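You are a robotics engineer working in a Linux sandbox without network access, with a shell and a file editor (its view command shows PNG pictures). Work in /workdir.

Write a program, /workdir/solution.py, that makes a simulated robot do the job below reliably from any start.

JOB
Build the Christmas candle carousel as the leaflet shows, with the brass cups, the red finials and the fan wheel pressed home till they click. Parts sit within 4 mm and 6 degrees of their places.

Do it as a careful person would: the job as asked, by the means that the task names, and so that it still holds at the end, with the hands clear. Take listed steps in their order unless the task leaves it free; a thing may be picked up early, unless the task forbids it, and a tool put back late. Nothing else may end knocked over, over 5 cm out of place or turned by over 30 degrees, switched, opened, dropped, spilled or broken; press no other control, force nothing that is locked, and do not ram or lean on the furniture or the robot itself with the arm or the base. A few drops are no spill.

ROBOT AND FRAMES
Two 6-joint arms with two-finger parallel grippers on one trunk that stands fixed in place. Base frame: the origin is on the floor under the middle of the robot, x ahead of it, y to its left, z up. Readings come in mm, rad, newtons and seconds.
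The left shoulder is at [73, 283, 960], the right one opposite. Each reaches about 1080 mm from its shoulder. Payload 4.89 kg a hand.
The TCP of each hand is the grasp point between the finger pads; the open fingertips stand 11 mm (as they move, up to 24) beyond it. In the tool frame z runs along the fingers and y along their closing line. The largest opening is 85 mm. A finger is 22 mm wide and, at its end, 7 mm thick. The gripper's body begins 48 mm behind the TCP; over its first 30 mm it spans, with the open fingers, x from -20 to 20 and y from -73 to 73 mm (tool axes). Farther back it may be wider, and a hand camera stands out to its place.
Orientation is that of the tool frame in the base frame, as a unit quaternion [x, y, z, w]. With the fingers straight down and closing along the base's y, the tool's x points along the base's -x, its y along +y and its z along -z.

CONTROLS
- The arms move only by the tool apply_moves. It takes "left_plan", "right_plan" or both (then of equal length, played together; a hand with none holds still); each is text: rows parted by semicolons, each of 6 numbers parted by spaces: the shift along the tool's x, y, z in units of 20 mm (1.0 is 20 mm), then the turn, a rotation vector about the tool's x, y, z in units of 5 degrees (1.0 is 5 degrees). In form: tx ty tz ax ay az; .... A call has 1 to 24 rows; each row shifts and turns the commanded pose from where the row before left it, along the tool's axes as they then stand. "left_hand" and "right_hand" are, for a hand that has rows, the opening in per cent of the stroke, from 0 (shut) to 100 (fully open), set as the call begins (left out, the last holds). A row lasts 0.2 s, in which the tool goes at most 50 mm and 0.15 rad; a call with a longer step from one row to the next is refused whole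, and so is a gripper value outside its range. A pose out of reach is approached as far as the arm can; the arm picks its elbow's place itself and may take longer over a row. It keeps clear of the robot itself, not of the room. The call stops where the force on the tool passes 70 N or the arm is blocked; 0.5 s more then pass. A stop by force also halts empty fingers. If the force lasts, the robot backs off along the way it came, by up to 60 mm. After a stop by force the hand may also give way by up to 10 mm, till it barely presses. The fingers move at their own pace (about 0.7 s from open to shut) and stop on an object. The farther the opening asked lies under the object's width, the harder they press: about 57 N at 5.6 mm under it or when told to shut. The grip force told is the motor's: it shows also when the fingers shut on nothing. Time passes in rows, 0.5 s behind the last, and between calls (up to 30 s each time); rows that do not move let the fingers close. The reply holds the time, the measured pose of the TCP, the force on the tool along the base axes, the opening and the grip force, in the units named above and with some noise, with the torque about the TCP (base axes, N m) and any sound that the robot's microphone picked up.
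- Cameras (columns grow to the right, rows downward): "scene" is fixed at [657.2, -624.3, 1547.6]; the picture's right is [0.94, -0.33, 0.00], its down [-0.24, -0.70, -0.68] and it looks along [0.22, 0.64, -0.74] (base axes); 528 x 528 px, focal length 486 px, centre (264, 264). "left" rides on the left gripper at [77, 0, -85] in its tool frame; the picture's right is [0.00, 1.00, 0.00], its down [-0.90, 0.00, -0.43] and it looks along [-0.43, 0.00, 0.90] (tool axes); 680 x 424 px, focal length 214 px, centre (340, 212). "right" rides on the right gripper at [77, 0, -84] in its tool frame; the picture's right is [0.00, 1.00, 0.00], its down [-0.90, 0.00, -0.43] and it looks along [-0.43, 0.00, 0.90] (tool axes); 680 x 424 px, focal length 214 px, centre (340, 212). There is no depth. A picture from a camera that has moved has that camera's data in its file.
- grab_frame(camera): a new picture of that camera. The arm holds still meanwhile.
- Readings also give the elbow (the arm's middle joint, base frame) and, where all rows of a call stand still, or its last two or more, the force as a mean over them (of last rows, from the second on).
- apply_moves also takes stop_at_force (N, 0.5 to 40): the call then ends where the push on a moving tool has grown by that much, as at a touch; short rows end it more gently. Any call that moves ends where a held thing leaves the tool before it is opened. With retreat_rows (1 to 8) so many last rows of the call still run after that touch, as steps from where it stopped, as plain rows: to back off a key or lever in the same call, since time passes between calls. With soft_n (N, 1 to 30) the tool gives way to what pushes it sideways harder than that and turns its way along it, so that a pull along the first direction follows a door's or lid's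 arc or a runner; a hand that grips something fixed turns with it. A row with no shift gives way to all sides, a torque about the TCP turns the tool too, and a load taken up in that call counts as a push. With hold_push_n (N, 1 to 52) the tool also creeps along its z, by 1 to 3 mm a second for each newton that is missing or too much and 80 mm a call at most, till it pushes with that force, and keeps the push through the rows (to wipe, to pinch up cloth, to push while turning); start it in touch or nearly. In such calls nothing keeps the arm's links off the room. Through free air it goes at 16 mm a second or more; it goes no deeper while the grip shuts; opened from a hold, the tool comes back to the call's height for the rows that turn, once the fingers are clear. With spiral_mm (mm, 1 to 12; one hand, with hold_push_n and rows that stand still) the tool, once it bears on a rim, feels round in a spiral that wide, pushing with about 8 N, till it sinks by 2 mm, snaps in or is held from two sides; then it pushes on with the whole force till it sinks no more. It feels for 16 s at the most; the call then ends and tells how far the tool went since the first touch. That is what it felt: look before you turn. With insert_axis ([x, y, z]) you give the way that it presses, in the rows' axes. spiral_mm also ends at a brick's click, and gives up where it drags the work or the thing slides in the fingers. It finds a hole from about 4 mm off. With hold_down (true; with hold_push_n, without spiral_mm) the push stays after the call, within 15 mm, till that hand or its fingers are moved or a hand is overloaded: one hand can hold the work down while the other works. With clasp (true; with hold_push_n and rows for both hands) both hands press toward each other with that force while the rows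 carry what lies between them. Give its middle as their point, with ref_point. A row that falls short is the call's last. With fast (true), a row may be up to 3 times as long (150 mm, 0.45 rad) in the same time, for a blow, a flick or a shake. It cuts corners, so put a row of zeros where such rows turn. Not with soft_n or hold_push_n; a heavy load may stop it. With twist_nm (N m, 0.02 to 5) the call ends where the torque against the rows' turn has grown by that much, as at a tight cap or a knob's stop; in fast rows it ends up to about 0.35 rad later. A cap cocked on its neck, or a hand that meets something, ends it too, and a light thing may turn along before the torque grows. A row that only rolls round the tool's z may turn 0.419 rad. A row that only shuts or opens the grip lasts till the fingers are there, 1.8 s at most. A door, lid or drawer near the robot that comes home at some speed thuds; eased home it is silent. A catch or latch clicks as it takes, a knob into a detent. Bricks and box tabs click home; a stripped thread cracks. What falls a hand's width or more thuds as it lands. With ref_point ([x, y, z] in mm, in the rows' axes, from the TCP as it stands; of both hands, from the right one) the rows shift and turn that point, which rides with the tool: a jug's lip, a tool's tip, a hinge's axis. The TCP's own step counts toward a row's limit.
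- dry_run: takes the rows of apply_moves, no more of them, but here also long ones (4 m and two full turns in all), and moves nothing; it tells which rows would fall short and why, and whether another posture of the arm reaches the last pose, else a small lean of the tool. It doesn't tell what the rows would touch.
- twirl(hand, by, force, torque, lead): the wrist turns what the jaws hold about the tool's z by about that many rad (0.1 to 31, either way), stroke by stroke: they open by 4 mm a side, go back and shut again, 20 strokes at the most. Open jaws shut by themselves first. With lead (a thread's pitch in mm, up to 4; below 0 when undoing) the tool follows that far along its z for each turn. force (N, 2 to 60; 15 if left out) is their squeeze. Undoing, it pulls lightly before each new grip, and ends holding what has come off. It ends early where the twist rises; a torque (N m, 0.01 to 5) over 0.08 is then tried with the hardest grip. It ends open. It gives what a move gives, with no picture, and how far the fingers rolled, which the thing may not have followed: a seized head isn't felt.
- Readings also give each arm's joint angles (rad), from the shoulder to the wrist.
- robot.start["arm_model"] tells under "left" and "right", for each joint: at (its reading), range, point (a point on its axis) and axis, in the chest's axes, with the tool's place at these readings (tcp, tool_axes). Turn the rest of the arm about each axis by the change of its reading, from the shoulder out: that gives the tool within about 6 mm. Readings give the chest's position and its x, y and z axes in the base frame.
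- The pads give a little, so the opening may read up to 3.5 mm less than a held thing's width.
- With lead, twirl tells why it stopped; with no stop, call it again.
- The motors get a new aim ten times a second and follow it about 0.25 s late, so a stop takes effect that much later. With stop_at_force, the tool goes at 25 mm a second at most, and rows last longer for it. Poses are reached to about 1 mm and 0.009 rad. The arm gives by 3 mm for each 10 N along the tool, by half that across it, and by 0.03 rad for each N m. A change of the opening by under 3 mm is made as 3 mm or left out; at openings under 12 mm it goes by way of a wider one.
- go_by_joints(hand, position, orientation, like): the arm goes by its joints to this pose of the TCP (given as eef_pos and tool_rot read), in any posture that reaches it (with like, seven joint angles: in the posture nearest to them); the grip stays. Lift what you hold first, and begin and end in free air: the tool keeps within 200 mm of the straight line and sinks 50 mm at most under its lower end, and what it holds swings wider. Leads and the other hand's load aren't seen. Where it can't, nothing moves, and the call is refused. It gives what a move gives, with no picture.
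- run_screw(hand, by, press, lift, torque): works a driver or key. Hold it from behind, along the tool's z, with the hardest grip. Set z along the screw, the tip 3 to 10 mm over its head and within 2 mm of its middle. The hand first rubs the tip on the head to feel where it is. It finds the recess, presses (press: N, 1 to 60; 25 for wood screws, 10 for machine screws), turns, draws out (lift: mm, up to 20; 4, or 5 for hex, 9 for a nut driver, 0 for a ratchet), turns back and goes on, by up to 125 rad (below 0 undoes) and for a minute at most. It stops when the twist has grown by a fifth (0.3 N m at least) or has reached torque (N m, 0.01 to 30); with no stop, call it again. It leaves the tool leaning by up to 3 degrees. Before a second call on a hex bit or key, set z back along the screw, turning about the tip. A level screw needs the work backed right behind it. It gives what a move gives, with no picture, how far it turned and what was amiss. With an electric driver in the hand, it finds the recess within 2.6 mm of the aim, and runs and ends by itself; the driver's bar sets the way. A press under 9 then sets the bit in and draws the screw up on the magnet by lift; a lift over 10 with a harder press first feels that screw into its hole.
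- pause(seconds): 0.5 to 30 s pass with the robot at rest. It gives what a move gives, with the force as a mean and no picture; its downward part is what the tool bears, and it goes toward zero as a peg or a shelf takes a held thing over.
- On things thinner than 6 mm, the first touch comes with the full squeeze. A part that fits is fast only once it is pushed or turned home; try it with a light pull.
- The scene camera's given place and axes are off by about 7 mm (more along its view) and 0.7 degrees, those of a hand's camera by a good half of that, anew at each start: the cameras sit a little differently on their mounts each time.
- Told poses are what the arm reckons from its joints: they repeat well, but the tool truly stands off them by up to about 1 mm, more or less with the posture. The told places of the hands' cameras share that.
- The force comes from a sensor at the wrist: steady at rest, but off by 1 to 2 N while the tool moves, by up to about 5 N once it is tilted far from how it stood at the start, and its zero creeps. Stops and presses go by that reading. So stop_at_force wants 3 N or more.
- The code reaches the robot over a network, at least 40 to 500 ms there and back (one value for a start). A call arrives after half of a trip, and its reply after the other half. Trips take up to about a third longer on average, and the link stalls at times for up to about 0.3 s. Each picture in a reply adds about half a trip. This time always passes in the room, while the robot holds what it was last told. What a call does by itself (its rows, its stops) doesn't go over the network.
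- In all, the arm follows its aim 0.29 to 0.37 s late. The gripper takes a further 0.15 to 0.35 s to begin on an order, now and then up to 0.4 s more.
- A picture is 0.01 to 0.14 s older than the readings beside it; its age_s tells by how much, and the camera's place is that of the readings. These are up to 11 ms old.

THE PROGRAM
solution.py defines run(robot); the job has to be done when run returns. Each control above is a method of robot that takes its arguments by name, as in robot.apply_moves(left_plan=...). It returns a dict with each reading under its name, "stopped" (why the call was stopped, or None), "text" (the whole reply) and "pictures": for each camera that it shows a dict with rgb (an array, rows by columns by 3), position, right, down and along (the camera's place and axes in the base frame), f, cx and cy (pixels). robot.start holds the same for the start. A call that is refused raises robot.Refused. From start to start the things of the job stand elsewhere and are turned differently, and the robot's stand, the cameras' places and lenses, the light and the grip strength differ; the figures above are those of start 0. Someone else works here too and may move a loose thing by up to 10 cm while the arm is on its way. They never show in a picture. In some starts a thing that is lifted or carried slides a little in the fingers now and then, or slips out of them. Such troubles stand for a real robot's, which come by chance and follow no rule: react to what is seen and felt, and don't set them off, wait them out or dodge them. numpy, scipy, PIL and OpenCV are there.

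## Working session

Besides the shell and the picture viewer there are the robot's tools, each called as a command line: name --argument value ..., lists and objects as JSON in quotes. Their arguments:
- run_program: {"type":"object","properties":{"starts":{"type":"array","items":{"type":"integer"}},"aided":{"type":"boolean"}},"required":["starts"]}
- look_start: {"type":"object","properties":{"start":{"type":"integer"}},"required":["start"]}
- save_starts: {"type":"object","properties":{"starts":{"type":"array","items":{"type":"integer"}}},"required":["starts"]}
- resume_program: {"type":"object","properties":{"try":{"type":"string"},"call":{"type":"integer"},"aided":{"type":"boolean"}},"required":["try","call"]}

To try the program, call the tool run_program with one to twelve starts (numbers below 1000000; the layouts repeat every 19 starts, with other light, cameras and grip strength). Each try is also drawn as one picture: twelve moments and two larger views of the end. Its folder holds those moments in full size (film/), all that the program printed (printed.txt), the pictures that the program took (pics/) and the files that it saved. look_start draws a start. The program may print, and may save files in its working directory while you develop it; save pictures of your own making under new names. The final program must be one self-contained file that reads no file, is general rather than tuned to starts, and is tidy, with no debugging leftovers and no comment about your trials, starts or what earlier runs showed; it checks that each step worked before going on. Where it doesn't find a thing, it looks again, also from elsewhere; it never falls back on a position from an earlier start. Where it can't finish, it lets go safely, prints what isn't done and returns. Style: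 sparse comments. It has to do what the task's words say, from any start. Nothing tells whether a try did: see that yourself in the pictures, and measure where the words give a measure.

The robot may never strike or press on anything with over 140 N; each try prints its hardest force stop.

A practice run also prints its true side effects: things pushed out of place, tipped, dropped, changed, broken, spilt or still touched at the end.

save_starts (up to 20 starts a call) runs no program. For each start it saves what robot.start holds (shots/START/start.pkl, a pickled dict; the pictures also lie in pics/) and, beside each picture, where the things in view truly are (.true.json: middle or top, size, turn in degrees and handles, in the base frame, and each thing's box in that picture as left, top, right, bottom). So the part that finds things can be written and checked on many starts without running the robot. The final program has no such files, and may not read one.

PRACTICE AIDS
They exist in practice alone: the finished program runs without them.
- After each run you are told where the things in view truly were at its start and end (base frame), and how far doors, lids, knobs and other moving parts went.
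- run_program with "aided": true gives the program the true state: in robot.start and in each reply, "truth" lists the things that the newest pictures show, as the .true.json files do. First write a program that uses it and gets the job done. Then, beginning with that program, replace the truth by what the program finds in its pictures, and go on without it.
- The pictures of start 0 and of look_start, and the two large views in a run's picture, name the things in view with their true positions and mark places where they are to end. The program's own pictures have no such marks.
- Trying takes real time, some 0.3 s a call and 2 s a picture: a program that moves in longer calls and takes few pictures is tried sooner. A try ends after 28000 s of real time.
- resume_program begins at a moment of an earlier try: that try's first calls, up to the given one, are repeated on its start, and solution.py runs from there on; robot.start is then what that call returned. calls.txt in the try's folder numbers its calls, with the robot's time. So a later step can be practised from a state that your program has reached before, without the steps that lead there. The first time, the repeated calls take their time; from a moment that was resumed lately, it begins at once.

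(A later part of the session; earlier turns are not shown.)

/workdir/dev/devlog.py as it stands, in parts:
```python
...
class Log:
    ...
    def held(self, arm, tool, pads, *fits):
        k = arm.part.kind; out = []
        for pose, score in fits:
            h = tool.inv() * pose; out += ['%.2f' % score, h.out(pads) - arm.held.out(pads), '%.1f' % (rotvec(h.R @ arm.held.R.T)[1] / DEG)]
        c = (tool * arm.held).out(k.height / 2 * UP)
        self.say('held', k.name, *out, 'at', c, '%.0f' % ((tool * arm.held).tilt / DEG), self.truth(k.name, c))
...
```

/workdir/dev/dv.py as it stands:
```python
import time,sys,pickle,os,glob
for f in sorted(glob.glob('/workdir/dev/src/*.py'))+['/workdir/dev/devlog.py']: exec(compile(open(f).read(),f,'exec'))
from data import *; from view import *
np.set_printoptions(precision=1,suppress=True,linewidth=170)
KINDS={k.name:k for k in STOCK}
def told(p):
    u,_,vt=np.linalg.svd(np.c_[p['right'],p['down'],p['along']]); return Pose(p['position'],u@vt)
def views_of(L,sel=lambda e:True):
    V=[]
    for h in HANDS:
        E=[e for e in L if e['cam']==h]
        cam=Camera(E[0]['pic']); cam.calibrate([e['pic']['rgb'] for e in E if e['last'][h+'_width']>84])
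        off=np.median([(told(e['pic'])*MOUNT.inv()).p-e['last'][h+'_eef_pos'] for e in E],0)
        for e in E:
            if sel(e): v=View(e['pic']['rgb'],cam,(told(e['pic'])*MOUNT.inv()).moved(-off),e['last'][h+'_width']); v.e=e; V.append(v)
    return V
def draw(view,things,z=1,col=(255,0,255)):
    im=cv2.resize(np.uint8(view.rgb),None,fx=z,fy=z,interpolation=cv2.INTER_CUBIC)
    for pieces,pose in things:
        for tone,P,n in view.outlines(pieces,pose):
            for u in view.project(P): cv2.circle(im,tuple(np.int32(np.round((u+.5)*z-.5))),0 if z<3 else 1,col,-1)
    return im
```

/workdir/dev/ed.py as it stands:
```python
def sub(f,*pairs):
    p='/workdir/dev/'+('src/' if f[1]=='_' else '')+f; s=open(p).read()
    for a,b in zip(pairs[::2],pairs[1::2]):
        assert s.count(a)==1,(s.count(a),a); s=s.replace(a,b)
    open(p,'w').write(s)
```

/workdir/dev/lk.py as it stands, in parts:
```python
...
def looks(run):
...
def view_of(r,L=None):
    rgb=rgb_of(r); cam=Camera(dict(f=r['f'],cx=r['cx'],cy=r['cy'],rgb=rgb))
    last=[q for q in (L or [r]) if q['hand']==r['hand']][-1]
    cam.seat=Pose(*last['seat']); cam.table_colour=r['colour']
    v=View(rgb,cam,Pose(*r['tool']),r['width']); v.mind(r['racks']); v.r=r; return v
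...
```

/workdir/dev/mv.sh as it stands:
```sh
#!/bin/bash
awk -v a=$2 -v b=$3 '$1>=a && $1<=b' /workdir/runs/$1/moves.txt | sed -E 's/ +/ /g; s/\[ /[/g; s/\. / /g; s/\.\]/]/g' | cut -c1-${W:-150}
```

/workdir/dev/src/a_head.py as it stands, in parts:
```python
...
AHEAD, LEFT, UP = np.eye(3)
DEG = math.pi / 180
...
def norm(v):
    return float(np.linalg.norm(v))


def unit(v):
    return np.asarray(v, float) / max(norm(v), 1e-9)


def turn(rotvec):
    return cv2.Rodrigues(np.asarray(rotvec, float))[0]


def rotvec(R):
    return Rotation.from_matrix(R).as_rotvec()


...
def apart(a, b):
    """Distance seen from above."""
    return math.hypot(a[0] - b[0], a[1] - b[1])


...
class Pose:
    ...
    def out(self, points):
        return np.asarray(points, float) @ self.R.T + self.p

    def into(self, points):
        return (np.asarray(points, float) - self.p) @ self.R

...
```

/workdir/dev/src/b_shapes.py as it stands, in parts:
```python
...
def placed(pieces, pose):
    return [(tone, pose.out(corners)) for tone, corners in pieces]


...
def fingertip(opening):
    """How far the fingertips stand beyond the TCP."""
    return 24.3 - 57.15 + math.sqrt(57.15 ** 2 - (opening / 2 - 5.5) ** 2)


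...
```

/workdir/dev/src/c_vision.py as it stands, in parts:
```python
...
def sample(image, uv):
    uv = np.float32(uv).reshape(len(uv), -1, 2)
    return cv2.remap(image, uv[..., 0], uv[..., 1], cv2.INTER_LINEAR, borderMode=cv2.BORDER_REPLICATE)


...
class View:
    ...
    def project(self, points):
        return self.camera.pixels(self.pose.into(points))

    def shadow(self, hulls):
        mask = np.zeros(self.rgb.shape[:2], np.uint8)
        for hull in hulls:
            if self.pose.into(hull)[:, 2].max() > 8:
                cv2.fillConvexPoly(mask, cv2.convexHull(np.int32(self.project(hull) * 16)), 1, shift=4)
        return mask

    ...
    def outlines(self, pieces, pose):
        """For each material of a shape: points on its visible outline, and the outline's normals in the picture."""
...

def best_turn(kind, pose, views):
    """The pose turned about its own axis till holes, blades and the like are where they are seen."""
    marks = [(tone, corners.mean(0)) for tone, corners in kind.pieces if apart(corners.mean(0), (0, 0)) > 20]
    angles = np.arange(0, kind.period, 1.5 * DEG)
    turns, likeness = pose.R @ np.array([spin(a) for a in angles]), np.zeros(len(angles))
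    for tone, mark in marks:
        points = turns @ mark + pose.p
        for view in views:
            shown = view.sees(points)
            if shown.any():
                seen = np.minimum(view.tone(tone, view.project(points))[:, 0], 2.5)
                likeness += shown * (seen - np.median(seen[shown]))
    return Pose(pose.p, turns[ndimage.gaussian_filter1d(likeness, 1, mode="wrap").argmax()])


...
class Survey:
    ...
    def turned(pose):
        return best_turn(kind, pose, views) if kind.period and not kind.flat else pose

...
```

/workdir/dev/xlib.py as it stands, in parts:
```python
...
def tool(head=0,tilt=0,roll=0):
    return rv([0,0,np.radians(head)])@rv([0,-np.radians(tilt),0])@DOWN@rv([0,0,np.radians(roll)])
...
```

View /workdir/pics/a.png

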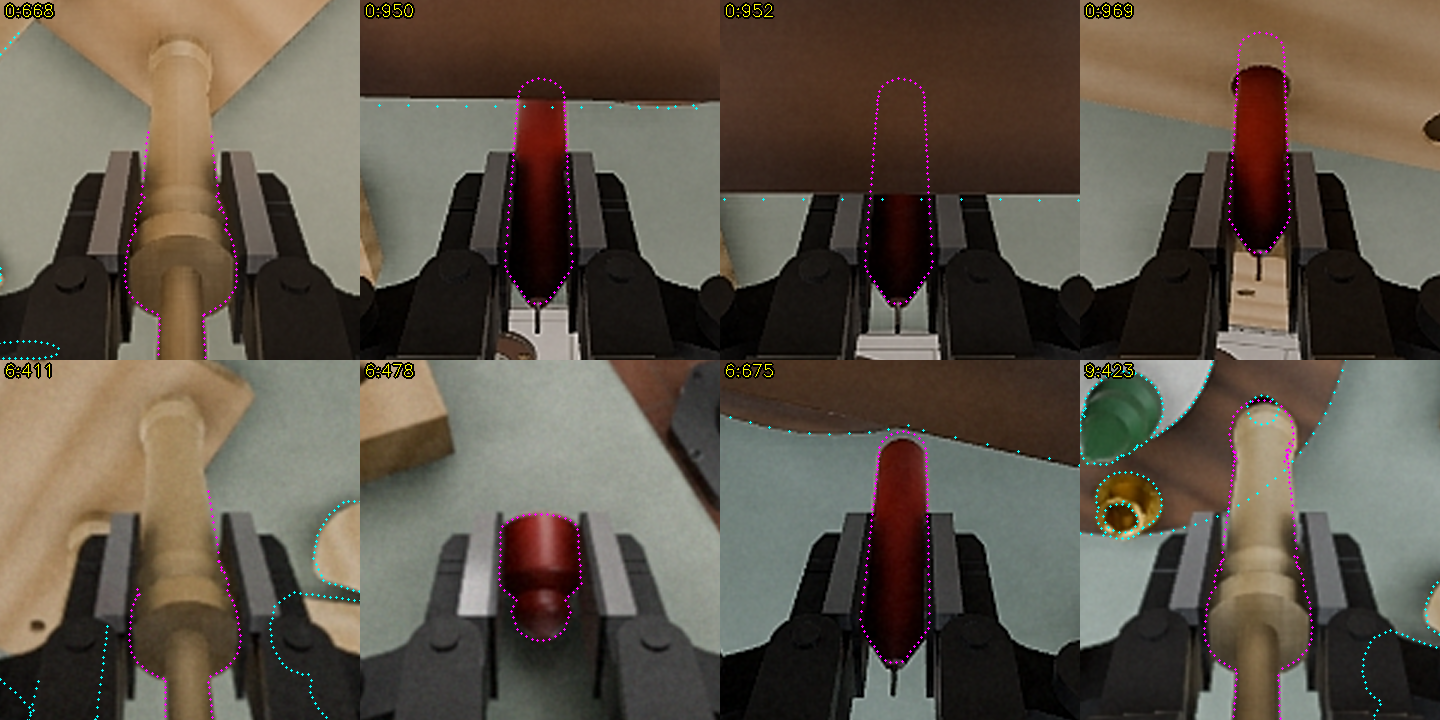

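```bash
cd /workdir/dev; python3 - <<'E'
from ed import sub
sub('c_vision.py','def best_turn(kind, pose, views):','''SLIDES = np.array(list(itertools.product(np.arange(-7, 7.1, 0.5), np.arange(-7, 7.1, 0.5), np.arange(-6, 6.1, 1.5))))


def slide(kind, held, pads, view):
    """How a held part has most likely slid between the pads, as a pose in the tool frame, and how much speaks for it.

    Colours fail in the hand's shadow, so any edge counts.
    """
    rows = [np.c_[view.tool.into(points), normals] for _, points, normals in view.outlines(kind.pieces, view.tool * held)]
    if sum(map(len, rows)) < 30:
        return Pose(0 * UP), 0.0
    points, normals = np.hsplit(np.vstack(rows), [3])
    x, z, angle = SLIDES.T
    arm = points - pads
    moved = points + np.c_[x, 0 * x, z][:, None] + np.cross(LEFT, arm) * (angle * DEG)[:, None, None]
    uv = view.project(view.tool.out(moved))
    logs = np.log(cv2.GaussianBlur(np.float32(view.rgb), (0, 0), 0.6) + 12)
    contrast = np.linalg.norm(sample(logs, uv + 0.8 * normals) - sample(logs, uv - 0.8 * normals), axis=2)
    weights = 0.25 + normals[:, 1] ** 2
    crisp = np.tanh(contrast / 0.45) @ weights / weights.sum() - 0.0012 * (x * x + z * z) - 0.002 * angle ** 2
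    firm = (np.hypot(x, z) < 1.1) & (angle == 0)
    x, z, angle = SLIDES[crisp.argmax()]
    return Pose(0 * UP).turned(turn(angle * DEG * LEFT), pads).moved([x, 0, z]), crisp.max() - crisp[firm].max()


def best_turn(kind, pose, views):''')
E
cat > th.py <<'E'
from lk import *
import collections
S=collections.defaultdict(list); rng=np.random.default_rng(0)
for run in sys.argv[1:]:
    L=looks(run); prev=None
    for r in L:
        first=not(prev and prev['held']); prev=r
        if not r['held'] or first: continue
        if run[-1]=='9' and 172<r['call']<240 or run[-1]=='0' and r['held'][0]=='cup' and r['call']%3: continue
        k=KINDS[r['held'][0]]; v=view_of(r,L); held=Pose(*r['held'][1:]); tool=v.tool
        pads=(fingertip(r['width'])-8)*UP
        hulls=[c for n,p,R,s in r['parts'] for _,c in placed(KINDS[n].pieces,Pose(p,R)) if c[:,2].max()>(tool*held).p[2]+5]
        v.blind=v.shadow(hulls); v.blind[[0,-1]]=1; v.racks[:]=0
        m,gain=slide(k,held,pads,v); foot=(m*held).p-held.p
        if gain>0.015: print(run,r['call'],k.name,'gain %.3f'%gain,m.out(pads)-pads,'%.1f'%(rotvec(m.R)[1]/DEG))
        a=rng.uniform(-2.0,2.0); d=tool.R.T@(-UP*math.cos(a)+unit(np.cross(UP,tool.R[:,1]))*math.sin(a))*rng.uniform(2.5,5)
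        wrong=held.moved(-d); m2,g2=slide(k,wrong,pads,v)
        S[k.name].append([gain,g2,apart(tool.R@d,(0,0)),apart((tool*m2*wrong).p,(tool*held).p)])
for k,A in S.items():
    A=np.array(A); print(k,len(A),'gain',np.round(np.percentile(A[:,0],[50,90,100]),3).tolist(),'slid gain',np.round(np.percentile(A[:,1],[10,50]),3).tolist(),'err before',np.percentile(A[:,2],[50,90]),'after',np.percentile(A[:,3],[50,90]))
E
time python3 th.py 011_start{0,6,8,9,15}
```

```text
011_start0 177 tree gain 0.018 [0. 0. 0.] -1.5
011_start0 179 tree gain 0.044 [0.  0.  0.5] -3.0
011_start0 197 tree gain 0.018 [-1.  0.  1.] -1.5
011_start0 199 tree gain 0.039 [-0.5  0.   1. ] -3.0
011_start0 235 tree gain 0.031 [-1.  0.  3.] -1.5
011_start0 253 tree gain 0.031 [-1.  0.  1.] -1.5
011_start0 255 tree gain 0.031 [-1.  0.  1.] -1.5
011_start0 276 cup gain 0.016 [-1.5  0.   1.5] 0.0
011_start0 327 cup gain 0.017 [-1.5  0.   1.5] 0.0
011_start0 411 cup gain 0.017 [-1.5  0.   2.5] 0.0
011_start0 453 cup gain 0.025 [-1.5  0.   2. ] 0.0
011_start0 504 cup gain 0.020 [-1.5  0.   2. ] 0.0
011_start0 528 cup gain 0.018 [-1.5  0.   2. ] 0.0
011_start0 543 cup gain 0.023 [-1.5  0.   2. ] -1.5
011_start0 549 cup gain 0.015 [-1.5  0.   2. ] 0.0
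011_start0 794 finial gain 0.018 [-0.5  0.   1.5] -1.5
011_start0 928 candle gain 0.023 [-3.  0.  2.] 1.5
011_start0 950 candle gain 0.046 [-4.  0.  3.] 1.5
011_start0 973 candle gain 0.020 [-2.5  0.   1.5] 0.0
011_start0 1038 star gain 0.019 [-1.5  0.   3. ] 0.0
011_start0 1040 star gain 0.018 [-1.5  0.   3. ] 0.0
011_start6 47 tree gain 0.024 [-1.   0.   0.5] -1.5
011_start6 111 cross bar gain 0.149 [0.  0.  2.5] 0.0
011_start6 201 tree gain 0.031 [-1.5  0.   1.5] -1.5
011_start6 203 tree gain 0.034 [-1.5  0.   1.5] -1.5
011_start6 223 tree gain 0.044 [-1.5  0.   1.5] -1.5
011_start6 225 tree gain 0.049 [-1.5  0.   1.5] -1.5
011_start6 248 tree gain 0.023 [-1.  0.  1.] -1.5
011_start6 250 tree gain 0.040 [-0.5  0.   0.5] -1.5
011_start6 271 cup gain 0.019 [-2.5  0.   3.5] 0.0
011_start6 294 cup gain 0.042 [-1.5  0.   2.5] -1.5
011_start6 296 cup gain 0.031 [-1.5  0.   2.5] -1.5
011_start6 323 cup gain 0.016 [-1.   0.   1.5] 0.0
011_start6 350 cup gain 0.063 [-2.5  0.   3.5] 0.0
011_start6 388 cup gain 0.024 [-1.   0.   1.5] 0.0
011_start6 434 pillar gain 0.181 [-1.   0.   4.5] 0.0
011_start6 436 pillar gain 0.174 [-1.   0.   4.5] 0.0
011_start6 457 cross bar gain 0.124 [-0.5  0.   2.5] 0.0
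011_start6 459 cross bar gain 0.138 [0.5 0.  2. ] 0.0
011_start6 482 finial gain 0.026 [-1.5  0.   3. ] 0.0
011_start6 498 finial gain 0.070 [-2.  0.  3.] -1.5
011_start6 500 finial gain 0.054 [-1.5  0.   2.5] -1.5
011_start6 557 finial gain 0.032 [-2.  0.  2.] 0.0
011_start6 573 finial gain 0.062 [-1.5  0.   3.5] 0.0
011_start6 589 finial gain 0.028 [-0.5  0.   1. ] -1.5
011_start6 591 finial gain 0.033 [-1.   0.   1.5] -1.5
011_start6 655 candle gain 0.017 [-1.   0.  -0.5] 0.0
011_start6 657 candle gain 0.015 [3.5 0.  5. ] 1.5
011_start6 675 candle gain 0.094 [-3.  0.  1.] 0.0
011_start6 677 candle gain 0.041 [-2.5  0.   1. ] 0.0
011_start8 98 tree gain 0.035 [-0.5  0.   0.5] -3.0
011_start8 100 tree gain 0.034 [-1.  0.  1.] -3.0
011_start8 123 tree gain 0.025 [-0.5  0.  -0.5] -1.5
011_start8 125 tree gain 0.028 [-0.5  0.  -0.5] -3.0
011_start8 146 tree gain 0.036 [-1.  0.  1.] -1.5
011_start8 148 tree gain 0.070 [-1.  0.  1.] -3.0
011_start8 213 cup gain 0.018 [-2.   0.   1.5] -1.5
011_start8 224 cup gain 0.017 [-2.   0.   1.5] -1.5
011_start8 450 finial gain 0.024 [-1.5  0.   3.5] 0.0
011_start8 467 finial gain 0.065 [-1.5  0.   2.5] -1.5
011_start8 469 finial gain 0.045 [-1.  0.  2.] -1.5
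011_start8 510 finial gain 0.056 [-1.5  0.   2.5] -1.5
011_start8 512 finial gain 0.082 [-1.5  0.   2.5] -1.5
011_start8 534 candle gain 0.015 [-1.5  0.   0. ] 0.0
011_start8 536 candle gain 0.144 [7.  0.  0.5] 0.0
011_start8 556 candle gain 0.110 [7. 0. 1.] 0.0
011_start8 576 candle gain 0.024 [-1.   0.  -0.5] 0.0
011_start8 578 candle gain 0.040 [7.  0.  0.5] -1.5
011_start8 598 candle gain 0.072 [-1.5  0.  -0.5] -1.5
011_start8 649 star gain 0.038 [5.  0.  3.5] 0.0
011_start9 98 tree gain 0.049 [-1.   0.   1.5] -1.5
011_start9 122 tree gain 0.027 [-0.5  0.   1.5] -3.0
011_start9 143 tree gain 0.027 [-1.5  0.   1.5] -1.5
011_start9 171 cup gain 0.357 [2.5 0.  3. ] 0.0
011_start9 391 cup gain 0.016 [-1.5  0.   1.5] 0.0
011_start9 421 pillar gain 0.034 [-2.   0.   1.5] 0.0
011_start9 423 pillar gain 0.044 [-2.5  0.   2. ] 0.0
011_start9 430 pillar gain 0.042 [-2.5  0.   2. ] 0.0
011_start9 518 finial gain 0.022 [-0.5  0.   1.5] -1.5
011_start9 520 finial gain 0.019 [-0.5  0.   1.5] -1.5
011_start9 561 finial gain 0.029 [-1.   0.   1.5] -1.5
011_start9 563 finial gain 0.057 [-1.5  0.   2. ] -1.5
011_start9 585 candle gain 0.031 [-2.  0.  1.] 0.0
011_start9 587 candle gain 0.046 [-2.5  0.   0. ] 1.5
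011_start9 610 candle gain 0.028 [-2.5  0.   1. ] 1.5
011_start9 630 candle gain 0.031 [-2.  0.  2.] 0.0
011_start9 632 candle gain 0.023 [-3.  0.  3.] 1.5
011_start9 654 candle gain 0.136 [-3.  0.  2.] 0.0
011_start9 656 candle gain 0.041 [-3.5  0.   3. ] 1.5
011_start15 46 star gain 0.031 [-2.  0.  3.] 0.0
011_start15 62 finial gain 0.041 [-2.5  0.   3. ] 0.0
011_start15 134 tree gain 0.038 [-1.   0.   0.5] -1.5
011_start15 136 tree gain 0.046 [-1.  0.  1.] -3.0
011_start15 156 tree gain 0.026 [-1.5  0.   1.5] -1.5
011_start15 158 tree gain 0.046 [-1.  0.  1.] -3.0
011_start15 179 tree gain 0.047 [-0.5  0.   0. ] -3.0
011_start15 181 tree gain 0.044 [-0.5  0.   0. ] -3.0
011_start15 202 cup gain 0.018 [-2.  0.  2.] -1.5
011_start15 204 cup gain 0.019 [-1.  0.  1.] -1.5
011_start15 231 cup gain 0.029 [-2.   0.   2.5] 0.0
011_start15 258 cup gain 0.018 [-2.   0.   2.5] 0.0
011_start15 286 cup gain 0.015 [-2.  0.  3.] 1.5
011_start15 312 pillar gain 0.025 [-2.   0.   2.5] 1.5
011_start15 333 pillar gain 0.021 [-1.   0.   1.5] 1.5
011_start15 379 finial gain 0.039 [-1.  0.  3.] 0.0
011_start15 399 finial gain 0.064 [-2.   0.   3.5] -1.5
011_start15 401 finial gain 0.082 [-2.   0.   3.5] -1.5
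011_start15 445 finial gain 0.040 [-2.5  0.   3. ] 0.0
011_start15 465 finial gain 0.025 [-1.   0.   1.5] -1.5
011_start15 467 finial gain 0.027 [-1.   0.   1.5] -1.5
011_start15 488 candle gain 0.015 [-2.  0.  1.] 1.5
011_start15 490 candle gain 0.019 [-1.5  0.   0.5] 1.5
011_start15 535 candle gain 0.155 [4.5 0.  2. ] 1.5
011_start15 557 candle gain 0.027 [-3.5  0.   2.5] 0.0
tree 34 gain [0.031, 0.046, 0.07] slid gain [0.027, 0.337] err before [2.6 3.8] after [2.  2.8]
cross bar 15 gain [0.0, 0.132, 0.149] slid gain [0.129, 0.225] err before [2.8 3.8] after [0.1 0.3]
turntable 10 gain [0.0, 0.009, 0.009] slid gain [0.093, 0.421] err before [3.1 4.3] after [0.9 1.9]
cup 71 gain [0.01, 0.023, 0.357] slid gain [0.098, 0.28] err before [2.8 4.3] after [1.  2.3]
pillar 22 gain [0.009, 0.043, 0.181] slid gain [0.094, 0.176] err before [2.3 3.8] after [0.5 2.2]
finial 34 gain [0.027, 0.065, 0.082] slid gain [0.122, 0.363] err before [2.9 4.2] after [0.8 2.5]
candle 40 gain [0.018, 0.095, 0.155] slid gain [0.037, 0.14] err before [3.1 4.5] after [2.  6.6]
fan wheel 11 gain [0.001, 0.01, 0.014] slid gain [0.027, 0.051] err before [3.6 4.6] after [0.5 1. ]
star 11 gain [0.008, 0.031, 0.038] slid gain [0.035, 0.074] err before [3.2 4.1] after [1.1 3.2]
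real	1m3.281s
user	1m24.593s
sys	0m9.953s
```

```bash
cd /workdir/dev; python3 - <<'E'
from ed import sub
sub('c_vision.py','''    logs = np.log(cv2.GaussianBlur(np.float32(view.rgb), (0, 0), 0.6) + 12)
    contrast = np.linalg.norm(sample(logs, uv + 0.8 * normals) - sample(logs, uv - 0.8 * normals), axis=2)
''','''    soft = cv2.GaussianBlur(np.float32(view.rgb), (0, 0), 0.6)
    slopes = [cv2.Scharr(soft, -1, *order) for order in ((1, 0), (0, 1))]
    xx, xy, yy = (sample((slopes[i] * slopes[j]).sum(2), uv) for i, j in ((0, 0), (0, 1), (1, 1)))
    u, v = normals.T
    contrast = np.sqrt(abs(xx * u * u + 2 * xy * u * v + yy * v * v))
    contrast /= np.percentile(contrast, 90, axis=0) + 80
''','np.tanh(contrast / 0.45) @ weights','0.75 * np.tanh(contrast) @ weights','weights = 0.25 + normals[:, 1] ** 2','weights = 0.25 + v * v')
sub('th.py','gain>0.015','gain>0.06')
E
python3 th.py 011_start{0,6,8,9,15}
```

```text
011_start6 111 cross bar gain 0.085 [0.5 0.  2. ] 0.0
011_start6 434 pillar gain 0.117 [-0.5  0.   4. ] 0.0
011_start6 436 pillar gain 0.113 [-1.5  0.   4.5] 0.0
011_start6 459 cross bar gain 0.060 [0.5 0.  2. ] 0.0
011_start6 657 candle gain 0.073 [4.5 0.  3.5] 1.5
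011_start8 536 candle gain 0.167 [7.  0.  0.5] 0.0
011_start8 556 candle gain 0.185 [7. 0. 1.] 0.0
011_start8 578 candle gain 0.135 [7.  0.  0.5] -1.5
011_start9 171 cup gain 0.230 [3.5 0.  1.5] 0.0
011_start9 656 candle gain 0.068 [6.  0.  1.5] 0.0
011_start15 490 candle gain 0.101 [7. 0. 2.] -1.5
011_start15 535 candle gain 0.206 [4.5 0.  2.5] 1.5
tree 34 gain [0.012, 0.022, 0.034] slid gain [0.016, 0.225] err before [2.6 3.8] after [1.3 2.1]
cross bar 15 gain [0.0, 0.058, 0.085] slid gain [0.103, 0.166] err before [2.8 3.8] after [0.2 0.4]
turntable 10 gain [0.0, 0.007, 0.007] slid gain [0.075, 0.282] err before [3.1 4.3] after [0.9 1.9]
cup 71 gain [0.002, 0.009, 0.23] slid gain [0.035, 0.189] err before [2.8 4.3] after [0.7 1.6]
pillar 22 gain [0.003, 0.036, 0.117] slid gain [0.049, 0.116] err before [2.3 3.8] after [0.5 2.2]
finial 34 gain [0.008, 0.021, 0.028] slid gain [0.046, 0.277] err before [2.9 4.2] after [0.6 2. ]
candle 40 gain [0.016, 0.105, 0.206] slid gain [0.013, 0.112] err before [3.1 4.5] after [1.9 7.8]
fan wheel 11 gain [0.0, 0.003, 0.021] slid gain [0.041, 0.081] err before [3.6 4.6] after [0.4 0.7]
star 11 gain [0.001, 0.007, 0.009] slid gain [0.004, 0.042] err before [3.2 4.1] after [1.6 3.7]
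```

```bash
cd /workdir/dev; grep -h -E "(touch|pressed|sits|picked|refit) (fan|star)" ../runs/011_start15/log.txt | sed -E 's/ +/ /g' | cut -c1-130; c=$(grep "touch fan" ../runs/011_start15/log.txt | cut -d' ' -f1); W=125 ./mv.sh 011_start15 $((c-1)) $((c+5)); for s in 0 6 8 9; do c=$(grep "touch fan" ../runs/011_start$s/log.txt | cut -d' ' -f1); echo; W=105 ./mv.sh 011_start$s $((c)) $((c+3)); done; grep -h -o '"name": "fan[^}]*' ../shots/*/pics/*.true.json | head -2;  grep -l "fan" ../runs/00[6-9]*/printed.txt
```

```text
37 93 refit star 0.61 0.78 [707.7 5.9 769.9] 0 moved [-0.1 -0.4 -0. ] | true [708. 6. 770.] y-33 t0
39 96 refit star 0.66 0.84 [707.7 5.8 769.7] 0 moved [ 0. -0.1 -0.2] | true [708. 6. 770.] y-33 t0
41 101 picked star left lean 0 w 5.9 err [-0.1 0. -0.3]
51 118 refit star 0.78 0.77 [815.5 240.8 769.2] 0 moved [ 0. -0. -0.6] | true [815. 241. 770.] y0 t0
572 1643 refit fan wheel 0.72 0.67 [1032.3 331.8 756. ] 0 moved [-0.1 -0.6 0. ] 
574 1646 refit fan wheel 0.7 0.62 [1032.3 331.7 756. ] 0 moved [ 0.1 -0.2 -0. ] 
576 1651 picked fan wheel left lean 20 w 32.1 err [-0.3 -0. -0. ]
585 1671 touch fan wheel [ 0.6 -0.1 3.2] F [0.2 0.4 1.8]
588 1677 pressed fan wheel 'snap' F [-0.8 -0.4 26.6] high 1.8
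593 1685 sits fan wheel 0.66 [ 0.5 -0.3 2.4] 1.0 
595 1690 refit star 0.76 0.76 [816.2 240.8 768.3] 0 moved [ 0.7 -0.1 -1. ] | true [815. 241. 770.] y0 t0
597 1693 refit star 0.81 0.85 [816.5 240.7 767.2] 0 moved [ 0.4 -0.1 -1.1] | true [815. 241. 770.] y0 t0
599 1699 picked star left lean 0 w 5.9 err [-0.1 0. 0.5]
608 1720 touch star [-0.3 -0.3 -0.6] F [0.2 0.5 6.4]
612 1726 sits star 0.62 [-0.2 -0.5 -0.6] 0.4 | true [764. 46. 970.] y-85 t0
643 1795 sits fan wheel 0.54 [-0.3 0.4 4.3] 0.3 
643 1795 sits star 0.49 [-0.3 0.3 2.5] 1.0 | true [764. 46. 970.] y-85 t0
584 1667.3 l [762.3 48.1 980.6] e [0.1 -0 0.3] 0.4 F [1.1 -1.3 -1 ] w 32.1 
585 1670.7 l [762.6 47.8 962 ] e [0.4 -0.3 8.2] 0.3 F [1.3 -0.9 0.8] w 32.1 stopped in row 11 (left hand): the force on the t
586 1672.9 l [762.6 47.8 961.6] e [-0 -0.1 6.6] 0.2 F [0.8 -0.3 11.9] w 32.1 
587 1675.2 l [762.5 48.3 960.7] e [-0.1 0.2 12.7] 0.4 F [0.1 -0.1 22.1] w 32.1 snap 
588 1676.9 l [762.2 48.7 960.6] e [-0.2 0.4 14.6] 0.5 F [0.3 -1.7 25.6] w 32.1 
589 1678.8 l [762.2 48.4 960.7] e [-0 0.2 2.6] 0.1 F [1.8 -0.5 5.1] w 32.1 
590 1680.4 l [762.5 48.5 960.7] e [0.1 0.1 -0.2] 0.1 F [1 -1 0.2] w 32.1 

1019 2254.6 l [809.7 47.3 961.5] e [-0.1 0.1 9.9] 0.6 F [1.4 0.4 0 ] w 31.6 stopped in row 11 (left hand)
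1020 2256.5 l [809.7 47.6 960.3] e [0.1 0.2 5.8] 0.2 F [1.2 -0.3 9.6] w 31.6 snap 
1021 2257.9 l [809.6 47.3 960.3] e [0.1 0 7.8] 0.1 F [0.3 0.6 13.7] w 31.6 
1022 2259.4 l [809.3 47.4 960.3] e [0 0 1.2] 0.2 F [1.8 0.2 3.4] w 31.6 

703 1601.5 l [762.3 11.1 960 ] e [-0.2 0.4 7.4] 0.2 F [0.5 0.6 -2 ] w 31.9 snap stopped in row 11 (left h
704 1602.9 l [762.4 11 960 ] e [0.1 -0.1 2 ] 0.0 F [0.4 1.5 1.1] w 31.9 
705 1604.7 l [762.5 11.1 959.1] e [0.1 0.1 -0.9] 0.5 F [0.8 1 -1.1] w 50.4 {'left_hand': 58.8}
706 1606.4 l [762.2 11.2 990.8] e [-0.3 0.1 0.2] 0.0 F [1.1 0.8 -1.4] w 50.4 

628 1434.1 l [714.6 10.1 962.4] e [0.5 -0.6 8.4] 0.6 F [-1.2 -1.5 1.5] w 31.7 stopped in row 11 (left han
629 1435.6 l [714.5 10.1 962.2] e [-0.1 0 6.8] 0.2 F [-1.9 -0.7 13 ] w 31.7 
630 1437.3 l [714.6 10 961.1] e [0.1 -0.3 12.7] 0.6 F [-2.5 -0.4 23.7] w 31.7 snap 
631 1438.6 l [714.2 10.4 960.9] e [0 -0.1 14.5] 0.9 F [-2.5 -0.8 25.1] w 31.7 

679 1513.2 l [729.1 69.1 959.9] e [0.1 0.2 8.5] 0.5 F [0.2 -0.7 1.7] w 32.0 stopped in row 11 (left hand)
680 1515.0 l [729.1 69.1 958.9] e [0 -0 6] 0.1 F [-1 -0.2 12.4] w 32.0 snap 
681 1516.3 l [729.2 69.1 958.9] e [0.4 -0.2 8 ] 0.1 F [-1 0 16.1] w 32.0 
682 1517.6 l [729.3 69.2 959 ] e [0.7 -0.3 0.8] 0.0 F [0.6 -0.8 2.9] w 32.0 
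```

```bash
cd /workdir/dev; python3 - <<'E'
from lk import *
L=looks('011_start6'); r=[r for r in L if r['call']==136][0]; tool=Pose(*r['tool'])
p=[Pose(p,R) for n,p,R,s in r['parts'] if n=='turntable'][0]
t=tool.moved([-.6,.1,867.4-891.1]); print('shaft top in tool',t.into(p.out(182*UP)),'z100',t.into(p.out(100*UP)), 'tip',fingertip(26))
for run in ('011_start0','011_start6','011_start8','011_start9','011_start15','011_start16','010_start2','010_start3','010_start4'):
    H=[r for r in looks(run) if r['held'] and r['held'][0]=='turntable']
    if H: print(run,Pose(*H[0]['held'][1:]).out(182*UP))
E
```

```text
shaft top in tool [ -9.6   0.4 -47.9] z100 [ 4.8  0.1 32.9] tip 23.805736691000682
011_start0 [-21.   0. -48.]
011_start6 [  0.4   0.  -30.3]
011_start8 [ -0.4   0.  -30. ]
011_start9 [  0.1   0.  -30.8]
011_start15 [-21.1  -0.  -48.2]
011_start16 [-28.6  -0.  -43.6]
010_start2 [-21.1  -0.  -47.2]
010_start3 [-20.6   0.  -47.5]
010_start4 [ -4.5   0.  -27.9]
```

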